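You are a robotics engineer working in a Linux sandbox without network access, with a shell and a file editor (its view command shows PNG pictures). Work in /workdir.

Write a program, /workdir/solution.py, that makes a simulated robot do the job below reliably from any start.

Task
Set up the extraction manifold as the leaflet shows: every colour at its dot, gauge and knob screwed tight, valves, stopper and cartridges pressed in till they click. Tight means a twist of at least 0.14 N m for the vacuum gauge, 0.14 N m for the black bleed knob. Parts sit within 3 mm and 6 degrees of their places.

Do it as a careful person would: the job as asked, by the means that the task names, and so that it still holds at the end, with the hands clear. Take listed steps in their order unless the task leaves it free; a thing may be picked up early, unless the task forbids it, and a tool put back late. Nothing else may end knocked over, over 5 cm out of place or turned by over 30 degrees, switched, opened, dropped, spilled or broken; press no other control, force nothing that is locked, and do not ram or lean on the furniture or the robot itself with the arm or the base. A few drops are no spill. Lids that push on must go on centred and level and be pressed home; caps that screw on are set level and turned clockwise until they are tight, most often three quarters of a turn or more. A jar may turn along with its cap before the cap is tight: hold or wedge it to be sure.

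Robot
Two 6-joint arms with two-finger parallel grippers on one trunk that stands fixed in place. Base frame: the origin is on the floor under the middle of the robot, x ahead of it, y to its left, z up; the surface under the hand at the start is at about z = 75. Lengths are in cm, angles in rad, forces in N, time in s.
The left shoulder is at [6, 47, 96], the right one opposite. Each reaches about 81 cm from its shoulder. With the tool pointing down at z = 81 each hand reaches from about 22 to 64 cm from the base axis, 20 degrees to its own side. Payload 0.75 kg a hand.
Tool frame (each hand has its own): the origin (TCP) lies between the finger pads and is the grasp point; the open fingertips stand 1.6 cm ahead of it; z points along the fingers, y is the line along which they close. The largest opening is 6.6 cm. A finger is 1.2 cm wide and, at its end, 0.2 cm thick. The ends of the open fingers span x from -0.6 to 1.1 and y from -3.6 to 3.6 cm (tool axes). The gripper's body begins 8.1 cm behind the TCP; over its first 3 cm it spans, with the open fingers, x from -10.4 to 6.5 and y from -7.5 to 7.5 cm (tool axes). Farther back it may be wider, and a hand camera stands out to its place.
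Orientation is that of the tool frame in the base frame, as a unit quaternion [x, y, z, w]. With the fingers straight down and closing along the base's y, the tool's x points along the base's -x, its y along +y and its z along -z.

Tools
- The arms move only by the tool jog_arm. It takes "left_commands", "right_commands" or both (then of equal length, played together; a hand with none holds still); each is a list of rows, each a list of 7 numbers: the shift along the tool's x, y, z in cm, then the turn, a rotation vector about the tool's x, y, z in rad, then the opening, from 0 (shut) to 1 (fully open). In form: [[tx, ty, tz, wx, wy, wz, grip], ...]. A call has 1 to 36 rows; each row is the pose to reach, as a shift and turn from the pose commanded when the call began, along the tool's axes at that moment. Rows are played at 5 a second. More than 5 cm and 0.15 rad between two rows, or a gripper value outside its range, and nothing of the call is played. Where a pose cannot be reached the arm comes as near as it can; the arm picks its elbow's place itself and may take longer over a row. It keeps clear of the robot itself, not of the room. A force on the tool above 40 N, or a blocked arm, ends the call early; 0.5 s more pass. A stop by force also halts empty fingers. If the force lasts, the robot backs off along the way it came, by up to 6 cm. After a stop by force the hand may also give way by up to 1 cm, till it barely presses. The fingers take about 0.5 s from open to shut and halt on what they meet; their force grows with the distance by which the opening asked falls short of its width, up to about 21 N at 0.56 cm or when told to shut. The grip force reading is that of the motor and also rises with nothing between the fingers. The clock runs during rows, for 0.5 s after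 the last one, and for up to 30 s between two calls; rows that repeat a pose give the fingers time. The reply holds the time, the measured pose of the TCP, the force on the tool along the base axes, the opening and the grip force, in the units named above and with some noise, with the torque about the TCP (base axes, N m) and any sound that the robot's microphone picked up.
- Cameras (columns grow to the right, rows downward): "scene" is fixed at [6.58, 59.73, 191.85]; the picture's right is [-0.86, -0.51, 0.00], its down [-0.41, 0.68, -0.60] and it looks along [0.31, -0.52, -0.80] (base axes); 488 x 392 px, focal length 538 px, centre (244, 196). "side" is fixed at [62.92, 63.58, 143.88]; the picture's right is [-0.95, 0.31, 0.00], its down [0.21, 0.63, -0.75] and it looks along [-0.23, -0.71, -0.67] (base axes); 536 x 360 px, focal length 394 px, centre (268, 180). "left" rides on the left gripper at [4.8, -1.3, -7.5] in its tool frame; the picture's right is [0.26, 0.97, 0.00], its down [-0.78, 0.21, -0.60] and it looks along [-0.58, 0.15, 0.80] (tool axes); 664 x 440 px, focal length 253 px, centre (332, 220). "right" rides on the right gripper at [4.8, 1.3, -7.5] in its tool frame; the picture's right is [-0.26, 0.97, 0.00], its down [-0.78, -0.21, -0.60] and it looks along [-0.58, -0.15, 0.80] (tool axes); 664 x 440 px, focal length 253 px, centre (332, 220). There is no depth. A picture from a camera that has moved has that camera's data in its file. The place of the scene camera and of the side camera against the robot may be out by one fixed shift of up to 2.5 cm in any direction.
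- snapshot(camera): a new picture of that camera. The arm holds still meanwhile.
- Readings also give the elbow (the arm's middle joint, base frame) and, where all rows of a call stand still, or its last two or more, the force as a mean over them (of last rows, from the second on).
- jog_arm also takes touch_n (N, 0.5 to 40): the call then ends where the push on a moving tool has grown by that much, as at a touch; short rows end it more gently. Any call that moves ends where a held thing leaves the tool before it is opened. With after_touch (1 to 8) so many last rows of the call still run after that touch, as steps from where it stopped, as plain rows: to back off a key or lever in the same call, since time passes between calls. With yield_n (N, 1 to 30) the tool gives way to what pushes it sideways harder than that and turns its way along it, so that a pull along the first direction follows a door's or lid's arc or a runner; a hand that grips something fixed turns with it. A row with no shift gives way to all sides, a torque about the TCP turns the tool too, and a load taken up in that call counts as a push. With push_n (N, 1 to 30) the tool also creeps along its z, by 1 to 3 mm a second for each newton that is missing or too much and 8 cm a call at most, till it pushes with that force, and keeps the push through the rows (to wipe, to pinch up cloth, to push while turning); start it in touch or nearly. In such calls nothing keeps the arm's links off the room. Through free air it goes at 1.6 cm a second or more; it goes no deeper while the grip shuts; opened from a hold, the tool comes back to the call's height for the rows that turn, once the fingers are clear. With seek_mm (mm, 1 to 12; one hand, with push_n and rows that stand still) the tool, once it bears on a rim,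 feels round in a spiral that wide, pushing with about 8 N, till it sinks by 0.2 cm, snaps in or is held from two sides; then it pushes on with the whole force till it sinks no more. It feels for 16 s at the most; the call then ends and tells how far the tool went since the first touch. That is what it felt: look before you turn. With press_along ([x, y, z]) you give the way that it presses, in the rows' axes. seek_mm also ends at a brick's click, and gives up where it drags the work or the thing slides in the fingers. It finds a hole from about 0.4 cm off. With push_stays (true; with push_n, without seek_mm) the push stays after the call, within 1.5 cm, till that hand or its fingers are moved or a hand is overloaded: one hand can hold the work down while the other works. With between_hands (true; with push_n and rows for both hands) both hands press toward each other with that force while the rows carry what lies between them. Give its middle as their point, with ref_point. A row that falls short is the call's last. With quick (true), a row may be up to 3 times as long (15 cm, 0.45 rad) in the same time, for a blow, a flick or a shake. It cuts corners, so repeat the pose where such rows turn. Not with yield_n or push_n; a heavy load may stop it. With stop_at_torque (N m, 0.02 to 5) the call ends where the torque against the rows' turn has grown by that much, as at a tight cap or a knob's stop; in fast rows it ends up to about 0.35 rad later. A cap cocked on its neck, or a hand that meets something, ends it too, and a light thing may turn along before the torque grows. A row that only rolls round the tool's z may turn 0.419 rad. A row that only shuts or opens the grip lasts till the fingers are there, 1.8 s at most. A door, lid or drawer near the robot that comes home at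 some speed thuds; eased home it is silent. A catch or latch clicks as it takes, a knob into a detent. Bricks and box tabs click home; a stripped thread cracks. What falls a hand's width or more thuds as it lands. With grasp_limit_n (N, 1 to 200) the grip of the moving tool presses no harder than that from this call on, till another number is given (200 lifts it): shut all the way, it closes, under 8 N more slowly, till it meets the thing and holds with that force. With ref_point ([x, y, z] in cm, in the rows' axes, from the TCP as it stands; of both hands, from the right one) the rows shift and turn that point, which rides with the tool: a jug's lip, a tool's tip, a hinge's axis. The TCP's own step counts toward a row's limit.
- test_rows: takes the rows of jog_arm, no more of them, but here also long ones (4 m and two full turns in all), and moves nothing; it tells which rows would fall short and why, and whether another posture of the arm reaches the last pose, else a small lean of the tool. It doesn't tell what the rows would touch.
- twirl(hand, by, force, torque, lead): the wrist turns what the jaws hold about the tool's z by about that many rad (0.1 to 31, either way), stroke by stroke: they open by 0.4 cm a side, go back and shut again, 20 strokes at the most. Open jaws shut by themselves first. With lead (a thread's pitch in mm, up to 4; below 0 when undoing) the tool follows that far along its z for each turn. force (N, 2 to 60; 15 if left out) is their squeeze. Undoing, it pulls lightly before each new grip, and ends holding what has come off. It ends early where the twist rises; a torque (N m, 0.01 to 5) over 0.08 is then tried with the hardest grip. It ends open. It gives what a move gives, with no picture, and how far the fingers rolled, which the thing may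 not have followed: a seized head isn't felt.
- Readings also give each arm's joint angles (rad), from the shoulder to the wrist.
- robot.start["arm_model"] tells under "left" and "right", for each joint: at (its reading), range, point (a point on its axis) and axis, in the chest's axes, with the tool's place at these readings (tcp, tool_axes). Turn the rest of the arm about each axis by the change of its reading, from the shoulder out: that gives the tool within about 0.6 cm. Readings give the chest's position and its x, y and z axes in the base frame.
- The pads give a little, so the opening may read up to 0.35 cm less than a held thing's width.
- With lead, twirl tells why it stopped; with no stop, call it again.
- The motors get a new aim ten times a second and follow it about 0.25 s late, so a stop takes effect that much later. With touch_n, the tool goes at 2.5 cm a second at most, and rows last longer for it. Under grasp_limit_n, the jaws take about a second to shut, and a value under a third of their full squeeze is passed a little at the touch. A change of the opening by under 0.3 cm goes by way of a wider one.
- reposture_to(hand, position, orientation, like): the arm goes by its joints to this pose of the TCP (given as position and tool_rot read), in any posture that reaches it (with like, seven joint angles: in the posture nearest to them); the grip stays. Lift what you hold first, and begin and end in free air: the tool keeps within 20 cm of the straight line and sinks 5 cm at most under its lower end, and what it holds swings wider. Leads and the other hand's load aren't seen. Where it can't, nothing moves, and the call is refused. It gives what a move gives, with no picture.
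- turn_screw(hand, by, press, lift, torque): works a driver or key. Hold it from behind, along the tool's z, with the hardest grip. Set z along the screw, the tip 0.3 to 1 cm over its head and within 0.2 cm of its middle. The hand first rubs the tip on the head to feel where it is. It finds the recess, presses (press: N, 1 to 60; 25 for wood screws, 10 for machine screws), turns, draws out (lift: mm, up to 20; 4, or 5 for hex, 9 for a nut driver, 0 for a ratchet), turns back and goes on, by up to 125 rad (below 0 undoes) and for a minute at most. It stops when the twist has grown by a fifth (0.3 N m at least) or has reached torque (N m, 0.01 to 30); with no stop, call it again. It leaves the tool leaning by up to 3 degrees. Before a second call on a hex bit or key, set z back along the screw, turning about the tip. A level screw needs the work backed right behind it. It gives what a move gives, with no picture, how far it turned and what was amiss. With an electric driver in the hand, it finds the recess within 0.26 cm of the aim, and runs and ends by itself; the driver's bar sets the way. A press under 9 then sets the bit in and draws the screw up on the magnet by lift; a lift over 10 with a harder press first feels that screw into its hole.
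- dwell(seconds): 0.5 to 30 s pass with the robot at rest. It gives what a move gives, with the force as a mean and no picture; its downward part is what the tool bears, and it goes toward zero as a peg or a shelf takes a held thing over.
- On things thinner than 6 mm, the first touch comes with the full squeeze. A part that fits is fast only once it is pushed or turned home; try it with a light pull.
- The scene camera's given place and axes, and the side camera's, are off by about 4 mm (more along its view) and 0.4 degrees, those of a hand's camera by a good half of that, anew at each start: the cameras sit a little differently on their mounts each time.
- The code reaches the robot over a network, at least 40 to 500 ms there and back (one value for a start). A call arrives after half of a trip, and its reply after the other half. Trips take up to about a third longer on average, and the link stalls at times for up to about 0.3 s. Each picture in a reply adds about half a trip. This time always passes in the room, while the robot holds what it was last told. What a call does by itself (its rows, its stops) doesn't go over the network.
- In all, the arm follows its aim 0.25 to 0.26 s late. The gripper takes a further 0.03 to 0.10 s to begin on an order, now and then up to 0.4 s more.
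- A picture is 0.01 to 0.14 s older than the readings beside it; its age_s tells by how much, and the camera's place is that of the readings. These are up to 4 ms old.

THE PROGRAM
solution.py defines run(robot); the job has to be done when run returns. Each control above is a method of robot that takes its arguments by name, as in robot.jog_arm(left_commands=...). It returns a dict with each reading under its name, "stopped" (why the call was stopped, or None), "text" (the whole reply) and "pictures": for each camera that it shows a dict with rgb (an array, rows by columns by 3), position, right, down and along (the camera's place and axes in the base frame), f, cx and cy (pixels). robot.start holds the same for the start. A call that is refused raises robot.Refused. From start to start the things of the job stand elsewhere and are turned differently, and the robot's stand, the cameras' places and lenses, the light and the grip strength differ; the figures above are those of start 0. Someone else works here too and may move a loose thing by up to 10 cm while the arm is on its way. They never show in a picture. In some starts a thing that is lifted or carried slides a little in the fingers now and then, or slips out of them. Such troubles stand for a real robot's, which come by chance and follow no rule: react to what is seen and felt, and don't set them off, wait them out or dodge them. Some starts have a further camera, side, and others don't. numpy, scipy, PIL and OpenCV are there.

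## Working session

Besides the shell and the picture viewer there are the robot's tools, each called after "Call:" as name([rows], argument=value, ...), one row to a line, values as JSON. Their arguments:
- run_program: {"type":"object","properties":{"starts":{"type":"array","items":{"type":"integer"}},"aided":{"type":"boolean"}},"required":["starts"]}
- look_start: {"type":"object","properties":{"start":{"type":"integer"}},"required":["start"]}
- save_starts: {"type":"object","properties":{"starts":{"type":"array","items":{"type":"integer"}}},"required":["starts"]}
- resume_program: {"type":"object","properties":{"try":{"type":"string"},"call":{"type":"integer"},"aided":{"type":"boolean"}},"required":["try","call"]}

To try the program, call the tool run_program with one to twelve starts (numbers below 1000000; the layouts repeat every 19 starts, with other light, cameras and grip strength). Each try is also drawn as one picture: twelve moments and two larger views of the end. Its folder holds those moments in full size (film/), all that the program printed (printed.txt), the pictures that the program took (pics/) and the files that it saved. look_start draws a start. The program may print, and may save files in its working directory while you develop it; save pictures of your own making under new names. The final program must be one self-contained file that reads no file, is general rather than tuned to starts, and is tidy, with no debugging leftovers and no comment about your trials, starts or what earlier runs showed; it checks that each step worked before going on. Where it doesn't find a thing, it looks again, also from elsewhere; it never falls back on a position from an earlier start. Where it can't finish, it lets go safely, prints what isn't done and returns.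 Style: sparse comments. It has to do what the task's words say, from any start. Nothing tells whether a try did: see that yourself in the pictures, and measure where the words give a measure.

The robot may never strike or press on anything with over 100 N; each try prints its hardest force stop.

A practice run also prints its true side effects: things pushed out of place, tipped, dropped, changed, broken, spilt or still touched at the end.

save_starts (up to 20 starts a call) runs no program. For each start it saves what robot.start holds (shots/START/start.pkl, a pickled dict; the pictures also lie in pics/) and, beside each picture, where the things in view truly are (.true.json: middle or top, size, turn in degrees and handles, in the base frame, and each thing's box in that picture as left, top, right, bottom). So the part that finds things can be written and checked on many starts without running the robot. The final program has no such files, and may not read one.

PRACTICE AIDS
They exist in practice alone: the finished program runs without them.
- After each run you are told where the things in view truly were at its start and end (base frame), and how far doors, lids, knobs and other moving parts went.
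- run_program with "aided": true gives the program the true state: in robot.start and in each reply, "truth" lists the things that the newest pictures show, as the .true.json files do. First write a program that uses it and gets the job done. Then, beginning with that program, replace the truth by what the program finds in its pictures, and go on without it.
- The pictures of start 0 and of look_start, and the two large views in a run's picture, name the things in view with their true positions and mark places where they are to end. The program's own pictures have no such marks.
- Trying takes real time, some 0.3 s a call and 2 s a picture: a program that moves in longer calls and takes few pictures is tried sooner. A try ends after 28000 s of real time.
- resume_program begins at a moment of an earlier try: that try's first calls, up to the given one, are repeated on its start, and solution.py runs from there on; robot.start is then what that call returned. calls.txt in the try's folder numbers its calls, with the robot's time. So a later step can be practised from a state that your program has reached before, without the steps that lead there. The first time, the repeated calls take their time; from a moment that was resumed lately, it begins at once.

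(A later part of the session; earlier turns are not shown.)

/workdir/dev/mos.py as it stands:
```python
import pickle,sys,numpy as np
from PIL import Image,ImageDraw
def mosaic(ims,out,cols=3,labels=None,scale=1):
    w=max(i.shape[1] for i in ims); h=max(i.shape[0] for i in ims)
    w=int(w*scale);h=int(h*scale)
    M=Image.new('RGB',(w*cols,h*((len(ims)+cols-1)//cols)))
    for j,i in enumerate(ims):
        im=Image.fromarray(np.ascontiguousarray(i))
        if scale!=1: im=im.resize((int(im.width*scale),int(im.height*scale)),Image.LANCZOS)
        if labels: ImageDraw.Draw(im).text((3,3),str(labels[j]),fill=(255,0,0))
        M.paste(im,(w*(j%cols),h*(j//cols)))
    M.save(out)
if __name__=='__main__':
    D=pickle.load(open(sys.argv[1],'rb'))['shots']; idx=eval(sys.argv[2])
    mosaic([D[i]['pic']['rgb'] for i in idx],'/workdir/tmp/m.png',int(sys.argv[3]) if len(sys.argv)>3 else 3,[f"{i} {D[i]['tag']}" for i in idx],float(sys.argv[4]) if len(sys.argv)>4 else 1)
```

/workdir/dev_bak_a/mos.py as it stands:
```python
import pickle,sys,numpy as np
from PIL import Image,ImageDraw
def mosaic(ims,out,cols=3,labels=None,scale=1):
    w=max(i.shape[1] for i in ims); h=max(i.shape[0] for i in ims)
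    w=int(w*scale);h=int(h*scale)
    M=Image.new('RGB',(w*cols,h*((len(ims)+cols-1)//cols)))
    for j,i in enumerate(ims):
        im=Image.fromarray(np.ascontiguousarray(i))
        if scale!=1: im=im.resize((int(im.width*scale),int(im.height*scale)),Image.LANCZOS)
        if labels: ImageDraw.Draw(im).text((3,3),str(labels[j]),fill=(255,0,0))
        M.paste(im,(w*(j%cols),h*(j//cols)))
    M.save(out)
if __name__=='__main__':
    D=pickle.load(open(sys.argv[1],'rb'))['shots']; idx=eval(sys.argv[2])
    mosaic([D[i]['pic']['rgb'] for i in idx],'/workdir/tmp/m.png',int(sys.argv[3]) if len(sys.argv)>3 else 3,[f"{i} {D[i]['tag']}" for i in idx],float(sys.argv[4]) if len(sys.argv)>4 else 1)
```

```bash
cd /workdir/dev; cat p3_models.py p5_room.py
```

```text
# ---------------------------------------------------------------- the things of the job

BENCH, WHITE, STEEL, SLATE = (0.72, 0.72, 0.70), (0.76, 0.75, 0.76), (0.58, 0.58, 0.6), (0.21, 0.23, 0.27)
GLASS, FUNNEL = (0.78, 0.86, 0.84), (0.4, 0.4, 0.4)
PAINT = {"red": (0.62, 0.15, 0.14), "yellow": (0.72, 0.58, 0.16), "green": (0.17, 0.45, 0.22),
         "blue": (0.15, 0.28, 0.6), "purple": (0.4, 0.19, 0.53), "black": (0.14, 0.14, 0.14), "brass": (0.62, 0.45, 0.15)}
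COLOURS = ["red", "yellow", "green", "blue", "purple"]
DOTS = dict(zip(COLOURS + ["black"], (np.arange(6) - 2.5) * 3.2))
PORTS = {"knob": -15.7, "gauge": 16.5}
# How far under the top of its stud a part takes the thread, and how far it is when home.
THREADS = {"knob": (0.18, 0.72), "gauge": (0.56, 0.9)}
# Length, width at the fingers, and how far over its lower end the pads take a part.
SIZES = {"tube": (8.8, 1.6, 7.2), "valve": (3.17, 1.62, 2.), "stopper": (2.31, 1.4, 1.9), "cartridge": (6.68, 1.58, 4.45),
         "gauge": (3.28, 4.2, 2.1), "knob": (2.39, 2.8, 1.6)}
STUD_TOP, FLOOR, RIM, RACK_TOP, TUBE_SEAT, PLUG, SOCKET_TOP, TIP, NUT = 8.04, 1.05, 10.95, 5.4, 0.38, 0.7, 3.47, 0.72, 0.7
# How a thing lies: level on the bench, not known since it left the fingers, in some other way, or in its place.
FLAT, LOST, ASKEW, SEATED = range(4)

FINGER = [
    np.array([[x, y, 1.8] for x in (-0.2, 0.78) for y in (0.03, 0.2)]
             + [[x, y, -6] for x in (-3.1, 2.4) for y in (0.95, 3.1)]),
    np.array([[1.8 + 1.05 * np.cos(a), y, -5.05 + 1.05 * np.sin(a)] for a in np.arange(12) / 1.91 for y in (0.85, 2.75)]
             + [[x, y, z] for x, z in ((-3.1, -6), (-3.1, -7.5), (1.4, -7.5)) for y in (0.95, 3.)])]


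class Part:
    """A round part with its origin at its lower end. It rests on a thing, in a hand, or as a stray on the bench."""

    def __init__(self, kind, colour=None):
        self.kind, self.colour = kind, colour
        self.name = f"{colour} {kind}" if colour else kind
        self.home, self.place, self.slot, self.clicked, self.stray = None, np.eye(4), None, False, False
        paint, plastic = np.array(PAINT[colour or "black"]), (0.66, 0.66, 0.66)
        self.body = {
            "tube": [drum(0, 0, (6.15, 8.), 0.8, paint * 0.85).telling(), drum(0, 0, (0.8, 8.8), 0.79, GLASS, 0.4, False)],
            "valve": [drum(0, 0, (1.24, 2.41), 0.81, paint).telling(), drum(0, 0, (2.41, 3.17), 0.58, plastic),
                      spot(0, 0, 3.17, 0.42, FUNNEL, 0.5)],
            "stopper": [drum(0, 0, (0.74, 2.22), 0.7, paint), drum(0, 0, (2.22, 2.31), 0.53, paint)],
            "cartridge": [drum(0, 0, (1.2, 3.92), 0.79, plastic), drum(0, 0, (3.92, 5.9), 0.79, paint).telling(),
                          drum(0, 0, (5.9, 6.6), 0.79, plastic), drum(0, 0, (6.6, 6.68), 1.05, (0.7, 0.7, 0.7)),
                          spot(0, 0, 6.68, 0.62, (0.35, 0.35, 0.35))],
            "gauge": [drum(0, 0, (0, 1.47), NUT, PAINT["brass"], 0.),
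                      drum(0, 0, (1.47, 3.06), 2.11, (0.42, 0.42, 0.42), 0.5),
                      spot(0, 0, 3.28, 1.93, (0.75, 0.75, 0.77), 0.5),
                      spot(0, 0, 3.32, 0.175, (0.2, 0.2, 0.2), 2).telling()],
            "knob": [drum(0, 0, (0, 1.21), NUT, PAINT["brass"], 0.), drum(0, 0, (1.21, 2.39), 1.4, paint)],
        }[kind]
        self.length, self.width, self.grasp = SIZES[kind]
        self.blocks = self.body + [drum(0, 0, (0, self.length), min(self.width / 2, 0.8), WHITE)]

    def rest(self, home, place):
        if self.home is not None:
            self.home.parts.remove(self)
        self.home, self.place, self.stray = home, place, False
        if home is not None:
            home.parts.append(self)
            self.slot = self.slot or (home, place[:3, 3].copy())

    @property
    def head(self):
        """The middle of the gauge's or the knob's wide end."""
        return np.array([0, 0, self.body[0].half[2] + self.length / 2])

    @property
    def resting_tilts(self):
        """On its nut, on the edges of nut and head, on the head's rim, and on its face."""
        return np.array([0, np.arctan2(2 * self.body[0].half[2], self.width / 2 - NUT), np.pi / 2, np.pi])

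    def head_height(self, tilt):
        ends = (0, NUT), (2 * self.body[0].half[2], self.width / 2), (self.length, self.width / 2)
        return max((self.head[2] - z) * np.cos(tilt) + radius * np.sin(tilt) for z, radius in ends)


class Thing:
    """Something on the bench or the chamber: its solids, the surfaces by which it is searched for, its outer size."""

    def __init__(self, name, body, probes, size, loose=False, slots=(), band=0., seat=0., mouth=0.):
        self.name, self.body, self.probes, self.size, self.loose = name, body, probes, size, loose
        self.slots, self.band, self.seat, self.mouth, self.grasp = slots, band, seat, mouth, 2.
        self.lie, self.level, self.tilt, self.parts, self.blocks = FLAT, 0., np.eye(4), [], body
        self.known, self.astray, self.doubtful = False, False, False

    @property
    def solids(self):
        return self.body + [s for part in self.parts for s in placed(part.body, part.place)]


def make_chamber():
    brass, z = PAINT["brass"], 6.13
    body = [box(11.27, 4.89, (0.45, RIM), GLASS, 0.6, False),
            rod([PORTS["knob"], 0.86, z], [PORTS["knob"], 3., z], 0.38, brass, 0.3).telling()]
    body += [drum(a * 9.8, b * 3.6, (0, 0.32), 0.68, (0.33, 0.33, 0.33)) for a in (1, -1) for b in (1, -1)]
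    body += [rod([x, -4.9, 1.85], [x, -4.88, 1.85], 0.46, np.array(PAINT[c]) * 0.6 + 0.18).telling()
             for c, x in DOTS.items()]
    probes = [(PORTS["knob"], 2., z, "brass", 1)]
    for x in PORTS.values():
        s = np.sign(x)
        body += [box((x - 0.86, x + 0.86), 0.86, (z - 0.97, z + 0.97), brass), drum(x, 0, (z + 0.97, STUD_TOP), 0.39, brass),
                 rod([s * 11.77, 0, z], [x - s * 0.86, 0, z], 0.49, brass),
                 rod([s * 11.27, 0, z], [s * 11.77, 0, z], 0.8, brass, 0)]
        probes += [(x, 0, z, "brass", 3), (s * 13.2, 0, z, "brass", 2)]
    probes += [(x, y, z, "glass", 0.7) for x in (-9, -3, 3, 9) for y in (-3, 3)]
    chamber = Thing("chamber", body, probes, (11.3, 4.9, RIM), True)
    chamber.blocks = body[1:] + [box((s * 10.67, s * 11.27), 4.89, (0, RIM), WHITE) for s in (1, -1)] + \
        [box(11.27, (s * 4.29, s * 4.89), (0, RIM), WHITE) for s in (1, -1)]
    return chamber


def make_rack():
    body = [box(10.5, 4.1, (0, 0.2), WHITE, 0.3)]
    body += [box(9.9, 1.95, z, WHITE, 0.3) for z in ((1.7, 2.1), (4.8, RACK_TOP))]
    body += [box((s * 9.9, s * 10.3), 1.95, (0.2, 8.6), WHITE, 0.3) for s in (1, -1)]
    for c, x in DOTS.items():
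        body += [spot(x, -1.45, RACK_TOP, 0.45, PAINT[c]).telling(),
                 spot(x, 0, RACK_TOP, 0.88, (0.45, 0.44, 0.44)).telling()]
    return Thing("rack", body, [(DOTS[c], -1.45, RACK_TOP, c, 1) for c in COLOURS], (10.5, 4.1, 8.6), True,
                 seat=TUBE_SEAT, mouth=RACK_TOP)


def make_lid():
    body = [box(11.55, 5.2, (PLUG, 1.47), WHITE, 0.5), box(9.93, 1.4, (1.47, 2.67), WHITE, 0.3)]
    for c, x in DOTS.items():
        body += [spot(x, -3.17, 1.47, 0.68, PAINT[c]).telling(), drum(x, 0, (2.67, SOCKET_TOP), 0.6, STEEL, 0.5),
                 spot(x, 0, SOCKET_TOP, 0.42, FUNNEL, 0.5)]
    lid = Thing("lid", body, [(x, -3.17, 1.47, c, 1) for c, x in DOTS.items()], (11.6, 5.2, 3.5), True)
    lid.blocks = body + [box(10.6, 4.2, (0, PLUG), WHITE)]
    return lid


def make_holder(name, count, half, top, band, seat, height):
    slots = (np.arange(count) - (count - 1) / 2) * 3.8
    body = [box(half, 1.6, (0.3, top), SLATE), box(half + 1.2, 1.6, (0, 0.3), SLATE)]
    probes = [(x, 0, band, "colour", 1.5) for x in slots] + [(x, 0, 0.3, "black", 1) for x in np.linspace(-half, half, 7)]
    probes += [(s * (half + 3), 0, 0.3, "pale", 1) for s in (1, -1)]
    return Thing(name, body, probes, (half + 1.2, 1.6, height), False, slots, band, seat, top)


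def make_stand():
    probes = [(x, y, 0.5, "black", 0.6) for x in (-5, -3.5, -2, -0.8) for y in (-1.1, 1.1)]
    probes += [(3.5 + x, y, 3.8, "pale", 1) for x, y in ((0.9, 0), (-0.9, 0), (0, 0.9), (0, -0.9))]
    probes += [(x, y, 0.5, "pale", 0.5) for x in (-5.5, -0.5, 5) for y in (-3.3, 3.3)]
    probes += [(-7.5, 0, 0.5, "pale", 2), (7.5, 0, 0.5, "pale", 2)]
    probes += [(x, y, 0.5, "black", 0.6) for x in (1, 5.3) for y in (-1.3, 1.3)]
    body = [box(6., 2., (0, 0.5), SLATE), spot(0, 0, 0.55, 0.36, STEEL).telling()]
    return Thing("stand", body, probes, (6., 2., 1.5), False, (), 0., 0.5, 1.5)


# ---------------------------------------------------------------- room to move

PLATFORM, BACK, WRIST_REACH = 17.5, 72.5, 58.4


def shell(solids):
    """Points spread through the solids' boxes."""
    grids = [np.meshgrid(*[np.linspace(-h, h, int(h / 1.1) + 2) for h in s.half]) for s in solids]
    return np.vstack([at(s.T, np.stack(g, -1).reshape(-1, 3)) for s, g in zip(solids, grids)])


def hand_points(opening):
    """Points on the outside of the fingers and the underside of the gripper, in the tool frame."""
    points = [[x, y, -8.1] for x in np.linspace(-10.4, 6.5, 7) for y in np.linspace(-7.5, 7.5, 6)]
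    for t in (0, 0.15, 0.3, 0.5, 0.75, 1):
        points += [[x, side * (opening / 2 + y), 1.7 - 7.7 * t] for side in (1, -1) for y in (0.9 * t, 0.2 + 2.9 * t)
                   for x in np.linspace(-0.2 - 2.9 * t, 0.8 + 1.6 * t, 3)]
    return np.array(points)


class Ground:
    """A map of how high things stand, each grown sideways by a margin."""
    CELL, CORNER = 0.2, np.array([0., -70.])

    def __init__(self, world, margin, *without):
        self.top = np.full((450, 700), world.bench, np.float32)
        self.top[:int(PLATFORM / self.CELL)] += 8.5
        self.top[int(BACK / self.CELL):] += 6
        ring = np.array([flat(a)[:2] for a in np.arange(12) * np.pi / 6])
        blocks = []
        for s in world.scenery(*without, *(arm.load for arm in world.arms), blocks=True):
            outline = ring if s.round else np.array([[1, 1], [1, -1], [-1, -1], [-1, 1]])
            blocks.append(at(s.T, np.array([[*p, z] for p in outline for z in (1, -1)]) * s.half))
        for points in sorted(blocks, key=lambda p: p[:, 2].max()):
            cells = ((points[:, None, :2] + margin * ring).reshape(-1, 2) - self.CORNER) / self.CELL
            hull = cv2.convexHull(np.round(cells[:, ::-1] * 16).astype(np.int32))
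            cv2.fillConvexPoly(self.top, hull, float(points[:, 2].max()), shift=4)

    def depth(self, points):
        """How far each point lies under the top of what stands there."""
        cells = np.round((points[..., :2] - self.CORNER) / self.CELL).astype(int)
        return self.top[np.clip(cells[..., 0], 0, 449), np.clip(cells[..., 1], 0, 699)] - points[..., 2]


def carried(states, points, level):
    """Points of a level thing at each of the states (x, y, yaw)."""
    c, s = np.cos(states[..., 2:]), np.sin(states[..., 2:])
    x, y, z = np.asarray(points, float).T
    return np.stack([states[..., :1] + c * x - s * y, states[..., 1:2] + s * x + c * y, level + z + 0 * c], -1)


class Grip:
    """A way to take hold of a thing. `motion` is free, slide, or the point about which it then swings."""

    def __init__(self, arm, point, facing, lean, width, opening, motion="free"):
        self.arm, self.facing, self.lean, self.motion = arm, facing, lean, motion
        self.T, self.width, self.opening = pinch(np.array(point, float), facing, lean), width, opening
        self.points = at(self.T, hand_points(opening))

    def strain(self, states, level):
        """By how many cm the arm falls short at each state, and how awkward it is there."""
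        wrist = carried(states, [at(self.T, [0, 0, -HAND])], level)[..., 0, :] - self.arm.shoulder
        roll = np.abs(wrap(states[..., 2] + self.facing - np.arctan2(wrist[..., 1], wrist[..., 0])))
        far = np.linalg.norm(wrist, axis=-1)
        most_roll = 1.1 if self.lean else 2.7
        short = np.maximum(far - WRIST_REACH, 0) + np.maximum(24 - far, 0) + 10 * np.maximum(roll - most_roll, 0)
        return short, roll + 6 * self.lean + np.maximum(far - WRIST_REACH + 2, 0)

    def ways(self, state, wish, rng, n=48):
        """Ways along which the thing might be dragged, as states."""
        t = np.linspace(0, 1, 13)[:, None]
        if self.motion not in ("free", "slide"):
            square = wrap(2 * (wish[2] - state[2])) / 2
            turn = np.r_[square, square - np.sign(square) * np.pi, rng.uniform(-1.3, 1.3, 10)][:, None, None] * t
            pivot = carried(state, [self.motion], 0)[0]
            around = np.concatenate([np.broadcast_to(pivot[:2], (*turn.shape[:2], 2)), state[2] + turn], -1)
            return np.concatenate([carried(around, [np.negative(self.motion)], 0)[..., 0, :2], state[2] + turn], -1)
        step = np.c_[rng.normal(0, 1, (n, 2)) * rng.uniform(2, 14, (n, 1)), rng.normal(0, 0.3, n) * (rng.random(n) < 0.6)]
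        step[:6] = np.outer(rng.uniform(-14, 14, 6), flat(state[2]))
        step[6:24, :2] = (wish[:2] - state[:2]) * rng.uniform(0.1, 1, (18, 1)) + 0.3 * step[6:24, :2]
        step[6, :2] = wish[:2] - state[:2]
        return state + step[:, None] * [1, 1, self.motion == "free"] * t


def plan_drag(world, thing, grips, wish, shortfall, seed):
    """The first grip of a cheap series of drags that brings the shortfall to nought, and its way."""
    hard, soft = Ground(world, 0.15, thing), Ground(world, 1.6, thing)
    body = shell(thing.blocks)
    body = body[np.argsort(body[:, 2], kind="stable")] + [0, 0, 0.2]
    body = body[np.unique(np.round(body[:, :2] / 1.2), axis=0, return_index=True)[1]]
    rng, level = np.random.default_rng(seed), world.bench + thing.level

    def rubbing(states, points):
        points = carried(states, points, level)
        return 10 * np.sqrt((hard.depth(points) > 0).sum(-1)) + np.sqrt((soft.depth(points) > 0).sum(-1))

    def effort(grip, states):
        short, awkward = grip.strain(states, level)
        return np.where(short > 0, 1e3, awkward + rubbing(states, grip.points))

    beam, best = [(0., 0., world.x[world.index[thing]], [])], None
    for _ in range(5):
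        grown = []
        for _, cost, state, legs in beam:
            last = legs[-1][0] if legs else None
            usable = [g for g in grips if g.strain(state, level)[0] == 0]
            usable.sort(key=lambda g: effort(g, state) - 100 * (g is last))
            for grip in usable[:3 if legs and len(usable) > 30 else 12]:
                ways = grip.ways(state, wish, rng)
                step, rub = np.abs(ways[:, -1] - state), rubbing(ways, body)
                length = np.hypot(step[:, 0], step[:, 1]) + 10 * step[:, 2]
                costs = cost + (2 if grip is last else 12) + effort(grip, ways).max(1) * (0.5 if grip is last else 1) + \
                    length * (0.15 + 0.1 * rub.mean(1)) + np.maximum(rub.max(1) - rub[:, 0], 0) + rub[:, -1]
                if grip.motion == "slide":
                    arm_of_pull = np.sin(np.arctan2(*(ways[:, -1] - state)[:, 1::-1].T) - state[2] - heading(grip.T[:2, 3]))
                    costs += np.minimum(length, 5) * np.maximum(np.abs(arm_of_pull) * np.hypot(*grip.T[:2, 3]) - 1.8, 0)
                short = shortfall(ways[:, -1])
                ranks = costs + 2.5 * short + 10 * (short > 0)
                for k in np.argsort(ranks)[:4]:
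                    node = (ranks[k], costs[k], ways[k, -1], legs + [(grip, ways[k])])
                    if short[k] > 0:
                        grown.append(node)
                    elif best is None or node[0] < best[0]:
                        best = node
        spots = {}
        for node in sorted(grown, key=lambda node: node[0]):
            if node[1] < (best[0] - 5 if best else 500):
                spots.setdefault(tuple(np.round(node[2] / [4, 4, 0.4])), node)
        beam = list(spots.values())[:24]
    if best is None or best[0] > 500:
        raise Trouble(f"there is no way to drag the {thing.name}")
    grip, way = best[3][0][0], []
    plan_drag.best = best  #D
    for other, states in best[3]:
        if other is not grip:
            break
        way += list(states[1:])
    return grip, way
```

```bash
cd /workdir/dev; python mos.py ../runs/046_start148/data.pkl "[46,47,48,49]" 2 1; cp /workdir/tmp/m.png /workdir/tmp/m148.png; python mos.py ../runs/046_start152/data.pkl "[87,88,89,90,91,92,93,94,95,96,97,98]" 4 0.6; cp /workdir/tmp/m.png /workdir/tmp/m152.png; python mos.py ../runs/046_start147/data.pkl "[25,26,27,28,29,30,33,34,35,42,43,44]" 4 0.6; sed -n 44,54p ../runs/046_start147/notes.txt | cut -c1-200
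```

```text
76/26 look left ['sta+'] [49.88 20.58 -0.01]
76/26 locate knob 0.75 16 [-3.51  0.02  0.54] [ 0.   -0.01]
77/26 at [-0.16  0.08 -0.1 ]
78/26 close 2.8 2.62 32.8
80/27 look left []
80/27 in hand 0 0.86 15 [-0.07 -0.06 -0.08  0.   -0.01  0.  ]
82/27 resync [ 0.01 -0.01  0.04 -0.   -0.   -0.  ]
83/27 TEST DROP knob 0.6 0.33 [28.29 -3.77 88.95]
87/27 == checkpoint 87 dropped knob t=185.9
87/27 TROUBLE knob the knob slipped out of the fingers 
89/27 resync [-0.    0.   -0.03  0.    0.   -0.  ]
```

View /workdir/tmp/m148.png

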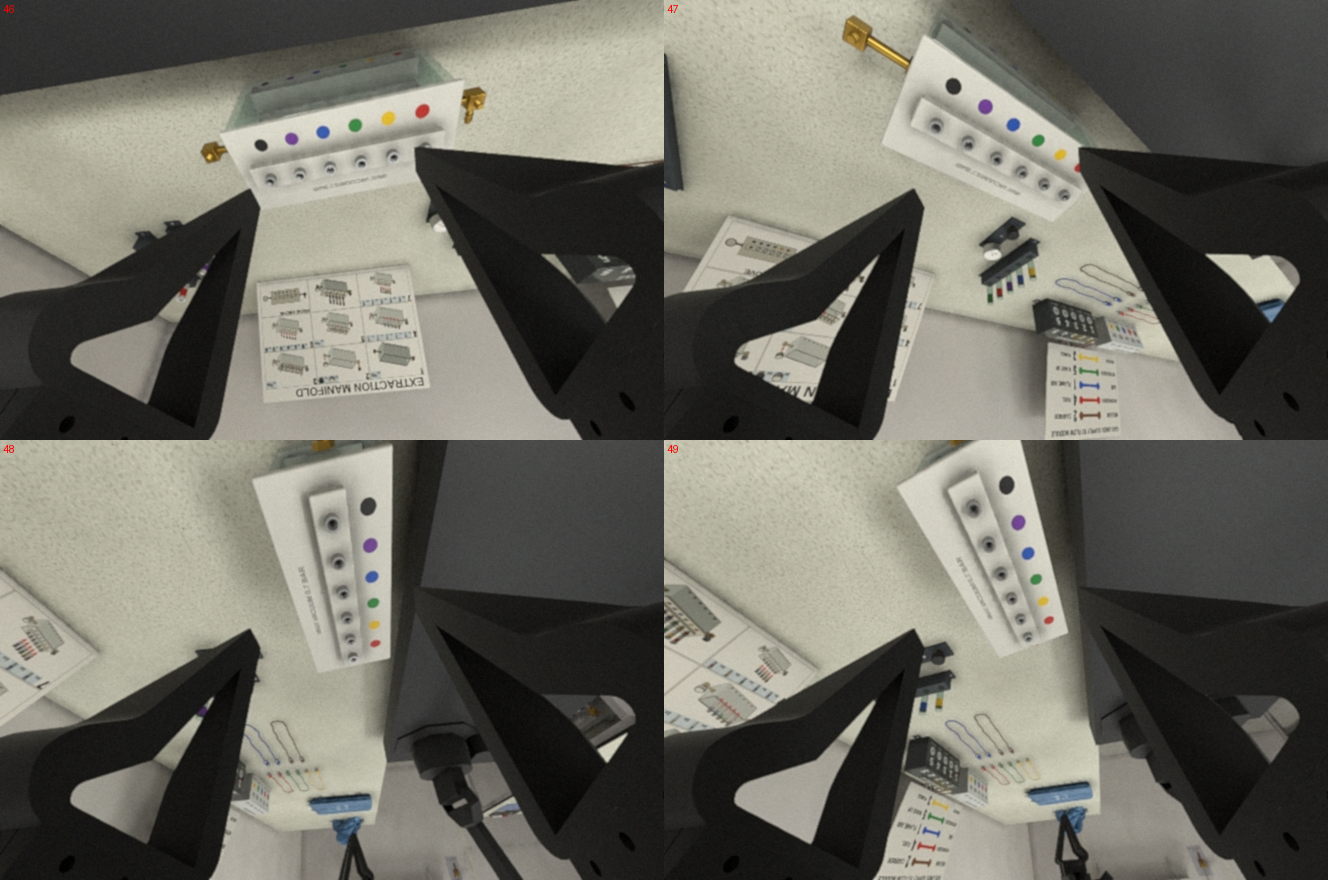

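View /workdir/tmp/m152.png

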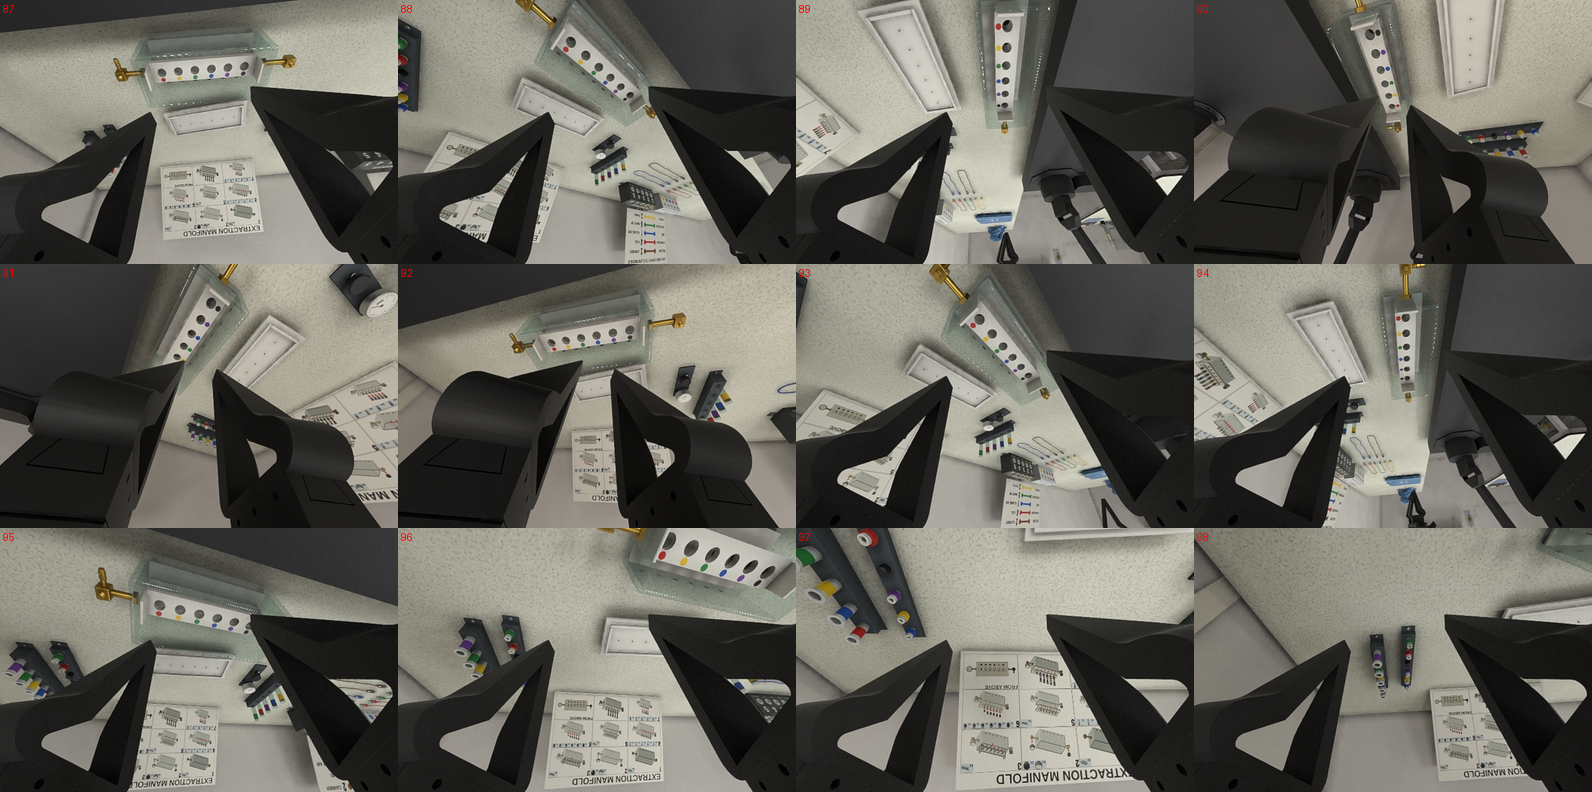

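View /workdir/tmp/m.png

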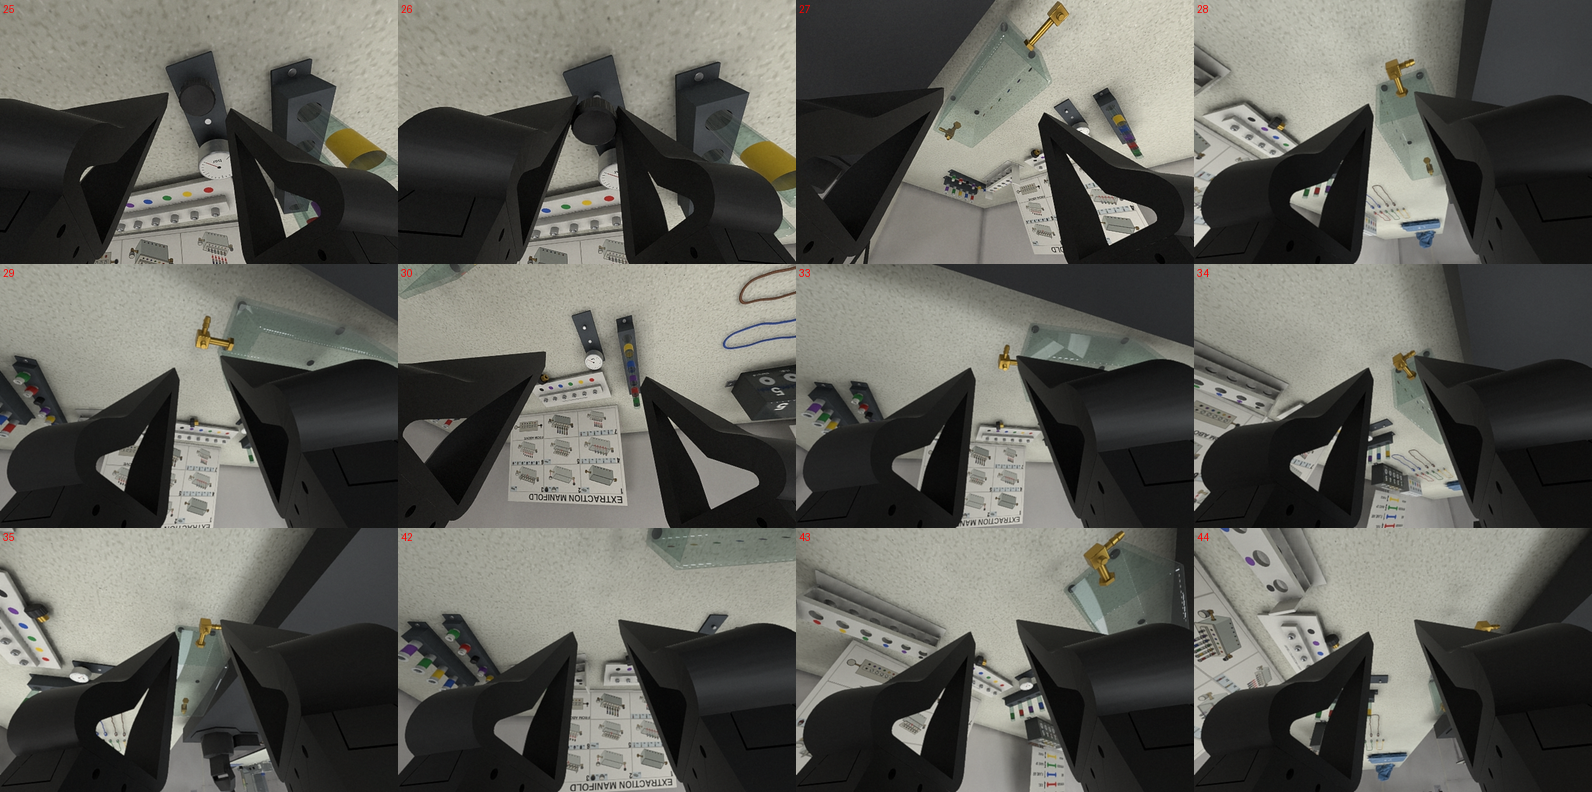

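```bash
cd /workdir/runs; grep -l "slipped" 0[34]*/printed.txt | grep -v 046 | while read f; do d=$(dirname $f); echo "$d: $(grep slipped $f | tr '\n' ';' | cut -c1-150) | $(tail -1 $f | cut -c1-80)"; done; cd ../dev; cat t47.py | head -40
```

```text
035_start139: setting the lid on: the lid slipped out of the fingers; | setting the lid on: the lid slipped out of the fingers
038_start154: setting the rack in: the rack slipped out of the fingers; | NOT DONE checking the manifold
043_start162: setting the rack in: the rack slipped out of the fingers;setting the rack in: the rack slipped out of the fingers;setting the purple tube in: the purp | NOT DONE checking the manifold
043_start166: screwing the knob on: the knob slipped out of the fingers;setting the rack in: the rack slipped out of the fingers; | setting the rack in: the rack slipped out of the fingers
043_start171: screwing the gauge on: the gauge slipped out of the fingers;setting the rack in: the rack slipped out of the fingers; | NOT DONE checking the manifold
from vlib import *
import time
def joint_fit(views, body, T, middle, spread, others):
    covariance = np.diag(np.square(spread))
    for scale in (1, 0.25, 0.02):
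        pivot = at(T, middle)
        fits = [Fit(shot, C, body, T, scale * covariance, pivot, others) for shot, C in views]
        good = [fit for fit in fits if fit.share > 0.35]
        if not good: break
        T = nudged(T, np.linalg.solve(sum(f.information for f in good) + np.linalg.inv(covariance), sum(f.pull for f in good)), pivot)
    count, expected = sum(f.count for f in fits), sum(f.expected for f in fits)
    return T, count, count / (expected + 1e-6), [round(f.share,2) for f in fits]
ims=[]
for run,idx,c in (('043_start162',[67,68,69],[26.4,-1.8]),('043_start171',[63,64,65],[26.6,-1.5]),('038_start154',[96,97,98],[24.7,-1.4])):
    R=load(run); views=[]
    for i in idx:
        J,a,shot=at_shot(R['shots'][i]); W=J.world; W.sight(a,shot,W.chamber); views.append((shot,a.camera(shot.T)))
    thing=W.rack; others=W.scenery(thing); body=thing.body; middle=np.mean([p[:3] for p in thing.probes],0)
    t=time.time(); fits=[]; n=0
    for shot,C in views:
        for height,pitch in itertools.product((0,3.7,7.3,RIM),(-0.5,-0.25,0,0.25,0.5)):
            if not -2<height-10*abs(pitch) or height+10*abs(pitch)>RIM+3: continue
            S=frame(height*UP,rot_y(pitch))
            for G in guesses(shot,C,[(*at(S,p[:3]),*p[3:]) for p in thing.probes],W.bench)[:3]:
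                if np.linalg.norm(G[:2,3]-c)>15: continue
                for roll in (-0.5,0,0.5):
                    T=G@S@frame(middle,spin([roll,0,0]))@frame(-middle); p=at(T,middle); ray=unit(p-C[:3,3])
                    cov=np.diag(np.square([.3,.3,.3,.1,.1,.04])); cov[:3,:3]+=np.outer(ray,ray); cov[3:,3:]+=0.02*np.outer(T[:3,0],T[:3,0])
                    f=Fit(shot,C,body,T,cov,p,others); f.k=(height,pitch,roll); fits.append(f)
    fits.sort(key=lambda f:-f.count*f.share)
    print(run,'%.1fs'%(time.time()-t),len(fits))
    res=[]
    for n,f in enumerate(fits[:16]):
        r=joint_fit(views,body,f.T,middle,[.6,.6,.6,.06,.06,.06],others); res.append((r[1]*r[2],n,f.k,r,f))
    res.sort(key=lambda r:-r[0]); print('%.1fs'%(time.time()-t))
    for s,n,k,r,f in res[:8]: print('  ',n,k,round(f.share,2),round(f.count),'|',round(s),round(r[1]),round(r[2],2),r[3],at(r[0],[0,0,4.3]),r[0][:3,2])
    T=res[0][3][0]
    for i,(shot,C) in zip(idx,views): ims.append(wire(shot,C,placed(body,T),R['shots'][i]['pic'],at(T,[0,0,2]),2,(600,450)))
cv2.imwrite('../tmp/m.png',np.vstack([np.hstack(ims[:3]),np.hstack(ims[3:6]),np.hstack(ims[6:])])[...,::-1])
```

```bash
cd /workdir/dev; cat p1_motion.py; cat vlib.py
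```

```text
"""Sets up the extraction manifold: knob and gauge, rack, tubes, lid, valves and stopper, cartridges."""
import copy
import functools
import itertools
import re

import cv2
import numpy as np
from scipy.optimize import linear_sum_assignment
from scipy.spatial.transform import Rotation

UP = np.array([0., 0., 1.])
UPPER, BEND, FORE, HAND = np.hypot(30, 5.955), np.arctan2(5.955, 30), 30., 20.
ROLL_LIMIT = 2.95
FULL_OPEN = 6.6
STIFFNESS = np.array([43., 265., 227., 10.4, 37., 10.4])
# What sets a hand off from its readings: joint offsets, passing joint errors, sag, shoulder place, camera mount.
ERROR_SPREAD = np.repeat([0.02, 0.05, 0.0008, 0.002, 0.008, 0.2, 0.004, 0.25, 0.005], [3, 3, 3, 3, 3, 3, 3, 3, 3])


class Trouble(Exception):
    """Something went wrong that another attempt may mend."""


class Impasse(Trouble):
    """Another attempt is of no use."""


# ---------------------------------------------------------------- geometry

def unit(v):
    return v / np.linalg.norm(v, axis=-1, keepdims=True)


def wrap(a):
    return (a + np.pi) % (2 * np.pi) - np.pi


def spin(w):
    return Rotation.from_rotvec(w).as_matrix()


def unspin(R):
    return Rotation.from_matrix(R).as_rotvec()


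def rot_y(a):
    c, s = np.cos(a), np.sin(a)
    return np.array([[c, 0, s], [0, 1, 0], [-s, 0, c]])


def rot_z(a):
    c, s = np.cos(a), np.sin(a)
    return np.array([[c, -s, 0], [s, c, 0], [0, 0, 1]])


def frame(p=(0, 0, 0), R=np.eye(3)):
    T = np.eye(4)
    T[:3, :3], T[:3, 3] = R, p
    return T


def inv(T):
    return frame(-T[:3, :3].T @ T[:3, 3], T[:3, :3].T)


def at(T, p):
    return np.asarray(p, float) @ T[:3, :3].T + T[:3, 3]


def shifted(T, d):
    return frame(T[:3, 3] + d, T[:3, :3])


def heading(v):
    return np.arctan2(v[1], v[0])


def flat(a):
    return np.array([np.cos(a), np.sin(a), 0.])


def tool(p, facing, lean=0.):
    """Tool pose with level jaws; the fingers lean from straight down toward the heading `facing`."""
    return frame(p, rot_z(facing) @ rot_y(-lean) @ np.diag([-1., 1., -1.]))


def pinch(p, facing, lean=0., across=0.27):
    """The same, with the middle of the pads at p."""
    T = tool([0, 0, 0], facing, lean)
    return shifted(T, p - at(T, [across, 0, 0.9]))


def nudged(T, x, pivot):
    """T shifted by x[:3] and turned by x[3:] about the pivot, all along base axes."""
    R = spin(x[3:])
    return frame(pivot + x[:3] + R @ (T[:3, 3] - pivot), R @ T[:3, :3])


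def nudge(A, B, pivot):
    """The shift and turn about the pivot that take A to B."""
    D = B @ inv(A)
    return np.r_[at(D, pivot) - pivot, unspin(D[:3, :3])]


def gap(A, B):
    """How far two poses are apart, with a turn counted at 8 cm from its axis."""
    return np.linalg.norm(nudge(A, B, A[:3, 3]) * [1, 1, 1, 8, 8, 8])


def blend(A, B, t):
    return frame(A[:3, 3] + t * (B[:3, 3] - A[:3, 3]), A[:3, :3] @ spin(t * unspin(A[:3, :3].T @ B[:3, :3])))


# ---------------------------------------------------------------- arms

class Arm:
    """Moves one arm by its readings and leads each joint's command across its friction band."""

    def __init__(self, link, name):
        self.link, self.name = link, name
        start = link.robot.start
        model = start["arm_model"][name]
        self.shoulder = np.round(start["chest position"], 1) + model["point"][1]
        self.sense = np.sign(model["axis"][0][2])
        self.signs = np.array([self.sense, 1, 1, self.sense, 1, self.sense])
        self.grip, self.load, self.hold = 1., None, np.eye(4)
        self.errors = np.zeros(len(ERROR_SPREAD))
        self.trim = np.zeros((2, 6))
        self.way = np.zeros(6)
        self.command, self.unsure = self.joints, True

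    def read(self, key):
        return self.link.now[f"{self.name}_{key}"]

    @property
    def joints(self):
        return np.delete(self.read("joint angles"), 2) * self.signs

    @property
    def reading(self):
        by_joints = self.forward(self.joints)
        by_pose = frame(self.read("position"), Rotation.from_quat(self.read("tool_rot")).as_matrix())
        return frame(self.read("position"), blend(by_joints, by_pose, 0.5)[:3, :3])

    @property
    def pose(self):
        return self.skew(self.joints) @ self.reading

    @property
    def twist(self):
        """The torque against a clockwise roll, with the wrist's own friction of about 0.05 N m."""
        return -np.dot(self.read("ft_torque"), self.reading[:3, 2])

    def skew(self, q, errors=None):
        """The motion that takes the hand from where it is read to where it is."""
        e = self.errors if errors is None else errors
        hand, fore = 0.24 * np.sin(q[1] + q[2] + q[4]), 0.6 * np.sin(q[1] + q[2])
        sag = np.array([0, e[12] * (0.6 * np.sin(q[1] + BEND) + fore + hand), e[13] * (fore + hand), 0, e[14] * 4 * hand, 0])
        return nudged(self.forward(q + e[:6] + e[6:12] + sag), e[15:21], self.shoulder) @ inv(self.forward(q))

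    def camera(self, given, errors=None):
        e = self.errors if errors is None else errors
        return self.skew(self.joints, e) @ given @ frame(e[21:24], spin(e[24:]))

    def solve(self, T, roll=0., least_bend=0.3):
        """Joint readings at which the hand truly is at T, or None."""
        q = self.inverse(T, roll, BEND)
        q = self.joints if q is None else q
        for _ in range(2):
            q = self.inverse(inv(self.skew(q)) @ T, roll, least_bend)
            if q is None:
                break
        return q

    def forward(self, q):
        R = rot_z(q[0]) @ rot_y(q[1])
        p = self.shoulder + R @ [UPPER * np.sin(BEND), 0, UPPER * np.cos(BEND)]
        R = R @ rot_y(q[2])
        p = p + R[:, 2] * FORE
        R = R @ rot_z(q[3]) @ rot_y(q[4]) @ rot_z(q[5])
        return frame(p + R[:, 2] * HAND, R)

    def inverse(self, T, roll=0., least_bend=0.42):
        w = T[:3, 3] - T[:3, 2] * HAND - self.shoulder
        d = np.linalg.norm(w)
        bend = (d * d - UPPER ** 2 - FORE ** 2) / (2 * UPPER * FORE)
        if not -0.9 < bend < np.cos(least_bend - BEND):
            return None
        q0, q2 = heading(w), np.arccos(bend) + BEND
        q1 = np.arctan2(np.hypot(w[0], w[1]), w[2]) - np.arccos((UPPER ** 2 + d * d - FORE ** 2) / (2 * UPPER * d)) - BEND
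        M = (rot_z(q0) @ rot_y(q1 + q2)).T @ T[:3, :3]
        q5 = roll + wrap(np.arctan2(M[2, 1], -M[2, 0]) - roll)
        return np.array([q0, q1, q2, np.arctan2(M[1, 2], M[0, 2]), np.arccos(np.clip(M[2, 2], -1, 1)), q5])

    def strain(self, T):
        """How awkward a pose is for the wrist: 1000 where it is out of reach or near a joint's limit."""
        q = self.solve(T, 0., 0.45)
        if q is None or not (abs(q[3]) < 1.35 and 0.2 < q[4] < 2.05 and abs(q[5]) < 2.75):
            return 1e3
        return abs(q[3]) + 0.3 * abs(q[5])

    def bearing(self, p):
        return heading(np.asarray(p)[:2] - self.shoulder[:2])

    def band(self, q):
        """Joint minus command when the joint has last moved up (row 0) or down (row 1)."""
        out = UPPER * np.sin(q[1] + BEND) + FORE * np.sin(q[1] + q[2])
        return 1e-3 * np.array([[-3, 3, -3, -3, -5, -6], [3, out, 16, 3, 6, 6]]) + self.trim

    def track(self, poses, step=3., turn=0.12):
        """Joint values along straight lines from here through the poses."""
        here, q, out = self.pose, self.joints, []
        for T in poses:
            span = max(np.linalg.norm(T[:3, 3] - here[:3, 3]) / step,
                       np.linalg.norm(unspin(here[:3, :3].T @ T[:3, :3])) / turn)
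            n = max(1, int(np.ceil(span - 1e-6)))
            for k in range(1, n + 1):
                q = self.solve(blend(here, T, k / n), q[5])
                if q is None or abs(q[5]) > ROLL_LIMIT + 0.05:
                    raise Trouble(f"the {self.name} arm cannot reach {np.round(T[:3, 3], 1)}")
                out.append(q)
            here = T
        return out

    def lead(self, path):
        """Commands that make the joints follow the path."""
        q = self.inverse(self.reading, self.joints[5], BEND)
        q = self.joints if q is None else q
        lag, way, anchor, out = q - self.command, self.way.copy(), q.copy(), []
        for target in path:
            moved = np.abs(target - anchor) > [6e-4, 2.5e-3, 1.5e-3, 1e-3, 1e-3, 4e-3]
            way = np.where(moved, np.sign(target - anchor), way)
            low, high = self.band(target)
            short = np.abs(target - q) < 0.02
            edge = np.where(way > 0, np.where(short, np.minimum(lag, low), low),
                            np.where(short, np.maximum(lag, high), high))
            lag = np.where(moved, edge, lag)
            anchor = np.where(moved, target, anchor)
            out.append(anchor - lag)
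        return out, way

    def rows(self, commands):
        back, last, out = inv(self.forward(self.command)), np.eye(4), []
        for q in commands:
            D = back @ self.forward(q)
            rolls_only = np.allclose(D[:3, 2:], np.eye(4)[:3, 2:], atol=1e-9)
            span = max(np.linalg.norm(D[:3, 3] - last[:3, 3]) / 4.9,
                       np.linalg.norm(unspin(last[:3, :3].T @ D[:3, :3])) / (0.41 if rolls_only else 0.145))
            n = max(1, int(np.ceil(span)))
            for k in range(1, n + 1):
                M = blend(last, D, k / n)
                out.append([*M[:3, 3].tolist(), *unspin(M[:3, :3]).tolist(), self.grip])
            last = D
        return out

    def send(self, rows, **options):
        """Returns why the call was stopped, or None."""
        stopped = self.link.call("jog_arm", **{f"{self.name}_commands": rows}, **options)["stopped"]
        if stopped:
            self.command, self.unsure = self.joints - np.clip(0, *self.band(self.joints)), True
        return stopped

    def play(self, commands, **options):
        """Sends joint commands as they are."""
        rows, self.command = self.rows(commands), commands[-1]
        return self.send(rows, **options)

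    def follow(self, path):
        while path:
            n, before = min(len(path), 30), self.joints
            while True:
                commands, way = self.lead(path[:n])
                if len(self.rows(commands)) <= 36 and abs(path[n - 1][5] - before[5]) < 2.6:
                    break
                n -= 1
            stopped = self.play(commands)
            if stopped:
                return stopped
            self.way = way
            self.learn(np.vstack([before, *path[:n]]))
            path = path[n:]
        return None

    def learn(self, path):
        q, side = self.joints, (self.way < 0).astype(int)
        slid = (path[-1] - path[max(0, len(path) - 5)]) * self.way > 0.008
        miss = q - self.command - self.band(q)[side, np.arange(6)]
        self.trim[side, np.arange(6)] += 0.3 * np.clip(miss, -0.01, 0.01) * slid * (not self.unsure)
        self.trim = np.clip(self.trim, -0.012, 0.012)

    def move(self, *poses, step=3.):
        return self.follow(self.track(poses, step))

    def jacobian(self, q):
        T = self.forward(q)
        return np.stack([nudge(T, self.forward(q + 1e-5 * e), T[:3, 3]) * 1e5 for e in np.eye(6)], 1)

    def press(self, T, force, then=(), step=0.5):
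        """Moves to T, strains the soft joints to push down by that many newtons, and goes on under that push."""
        n = len(self.track([T], step))
        commands, self.way = self.lead(self.track([T, *then], step))
        rising = np.linspace(0, force, int(force / 4) + 2)[1:]
        forces = np.r_[np.zeros(n), rising, np.full(len(commands) - n + 1, force)]
        commands = commands[:n] + commands[n - 1:n] * len(rising) + commands[n:] + commands[-1:]
        return self.play([q - f * self.jacobian(q)[2] / 100 / STIFFNESS for q, f in zip(commands, forces)])

    def lean_on(self, force, sink=0.):
        """Pushes down harder by that many newtons, and lets the hand follow by `sink`."""
        q, start = self.joints, self.command.copy()
        start[1:3] = np.maximum(start, q - self.band(q)[0])[1:3]
        J = self.jacobian(q)
        step = force * J[2] / 100 / STIFFNESS + sink * np.linalg.pinv(J)[:, 2]
        return self.play([start - t * step for t in (0.5, 1, 1)])

    def roll(self, to, step=0.4, **options):
        """Turns the last joint alone."""
        commands = np.linspace(self.command, np.r_[self.command[:5], to], int(abs(to - self.command[5]) / step) + 2)[1:]
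        for part in np.array_split(commands, int(abs(to - self.command[5]) / 2.9) + 1):
            stopped = self.play(part, **options)
            if stopped:
                return stopped
        return None

    def jaws(self, *widths, limit=200):
        grips = np.clip(np.divide(widths, FULL_OPEN), 0, 1).tolist()
        self.grip = grips[-1]
        self.send([[0] * 6 + [grip] for grip in grips], grasp_limit_n=limit)
        return self.read("opening")

    def relax(self):
        """Takes the strain off the joints."""
        q = self.joints
        low, high = self.band(q)
        self.play([q - np.clip(q - self.command, low + 0.2 * (high - low), high - 0.2 * (high - low))])

    def reposture(self, q):
        """Commands a posture outright. Rows only add to the command, and a stop or a grip leaves it in doubt."""
        T = self.forward(q)
        self.link.call("reposture_to", hand=self.name, position=T[:3, 3].tolist(),
                       orientation=Rotation.from_matrix(T[:3, :3]).as_quat().tolist(),
                       like=np.insert(q * self.signs, 2, 0.).tolist())
        self.command, self.unsure = q, False


class Link:
    """The robot, its newest readings, and how many parts have clicked in and not popped out again."""

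    def __init__(self, robot):
        self.robot, self.now, self.clicks = robot, robot.start, 0

    def listen(self, reply):
        for sound in re.findall(r"snap|click|pop", " ".join(re.findall(r"heard:.*", reply["text"]))):
            self.clicks += -1 if sound == "pop" else 1
        return reply

    def call(self, name, **options):
        self.now = self.listen(getattr(self.robot, name)(**options))
        return self.now

    def picture(self, camera):
        return self.listen(self.robot.snapshot(camera=camera))["pictures"][camera]
import os
for f in ('p1_motion.py','p2_vision.py','p3_models.py','p4_world.py','p5_room.py','p6_job.py','dbg.py'): exec(compile(open('/workdir/dev/'+f).read(),f,'exec'))
import pickle,json
from mos import mosaic
np.set_printoptions(linewidth=200,suppress=True,precision=2)
def darkmask(shot,pic):
    g=cv2.GaussianBlur(pic['rgb'].astype(np.float32),(0,0),1)
    return g
def overlay(shot,C,solids,pic,s=3,crop=None,fit=None):
    im=cv2.resize(pic['rgb'],None,fx=s,fy=s,interpolation=cv2.INTER_CUBIC)
    im=(255*(im/255.)**0.75).astype(np.uint8)
    o=fit.outline if fit is not None else Outline(shot,C,solids,0.02)
    uv=shot.pixels(C,o.points)
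    for k,p in enumerate((uv+0.5)*s-0.5):
        col=(0,255,0) if fit is None or fit.good[k]>0.5 else (255,0,0)
        cv2.circle(im,(int(round(p[0])),int(round(p[1]))),1,col,-1)
    if crop:
        c=((uv.min(0)+uv.max(0))/2*s).astype(int) if len(uv) else np.array([0,0])
        x=int(np.clip(c[0]-crop[0]//2,0,im.shape[1]-crop[0]));y=int(np.clip(c[1]-crop[1]//2,0,im.shape[0]-crop[1]))
        im=im[y:y+crop[1],x:x+crop[0]]
    return im

class Replay:
    def __init__(s,start): s.start=start
    def snapshot(s,camera): return {'pictures':{camera:s.pic}}
def setup(k):
    rob=Replay(pickle.load(open(f'/workdir/shots/{k%19}/start.pkl','rb'))); L=Link(rob); arms=[Arm(L,'left'),Arm(L,'right')]
    return rob,L,{a.name:a for a in arms},World(L,arms)
def wire(shot,C,solids,pic,centre,s=3,size=(900,600),gamma=0.9):
    im=cv2.resize(pic['rgb'],None,fx=s,fy=s,interpolation=cv2.INTER_CUBIC); im=(255*(im/255.)**gamma).astype(np.uint8)
    for x in solids:
        p,_=x.edges(C[:3,3],shot.f*0.8)
        for u in (shot.pixels(C,p[(p-C[:3,3])@C[:3,2]>1])+0.5)*s-0.5:
            if abs(u).max()<1e4: cv2.circle(im,(int(round(u[0])),int(round(u[1]))),1,(255,0,0),-1)
    c=(shot.pixels(C,np.array(centre))*s).astype(int)
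    x=int(np.clip(c[0]-size[0]//2,0,im.shape[1]-size[0]));y=int(np.clip(c[1]-size[1]//2,0,im.shape[0]-size[1]))
    return im[y:y+size[1],x:x+size[0]]
Link.call=_call
Link.picture=lambda s,c: s.robot.pic
def load(run): return pickle.load(open(f'/workdir/runs/{run}/data.pkl','rb'))
def at_shot(d):
    "job state just before shot d, and the shot"
    rob=Replay(None); J=thaw(d['state'],rob); rob.pic=d['pic']; a=J.left if d['cam']=='left' else J.right
    return J,a,J.world.snap(a)
def fake(k):
    "job with true layout k"
    from lay import layout
    rob=Replay(pickle.load(open(f'/workdir/shots/{k%19}/start.pkl','rb'))); J=Job(rob); W=J.world; o=layout(k%19); f=o['off']
    tr={'chamber':o['chamber']-np.r_[0.4*flat(o['chamber'][2])[:2],0],'rack':o.get('rack'),'lid':o.get('lid'),'tube holder':[57,28.5+f,0],'valve holder':[57.5,-33+f,0],'cartridge holder':[57.5,-40.5+f,0],'stand':[49.5,20.5+f,0]}
    for th in W.things: W.put(th,frame([*tr[th.name][:2],75],rot_z(tr[th.name][2])),.1,.01)
    for th,kind,cols in ((W.tubes,'tube','ybprg'),(W.valves,'valve','grspyb'),(W.cartridges,'cartridge','pgybr')):
        for x,c in zip(th.slots,cols):
            p=Part('stopper') if c=='s' else Part(kind,[n for n in COLOURS if n[0]==c][0]); p.rest(th,frame([x,0,th.seat])); W.parts[p.name]=p
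    for n,x in (('knob',-3.2),('gauge',3.5)): p=Part(n); p.rest(W.stand,frame([x,0,.5])); W.parts[n]=p
    return J
def note(*a): pass
```

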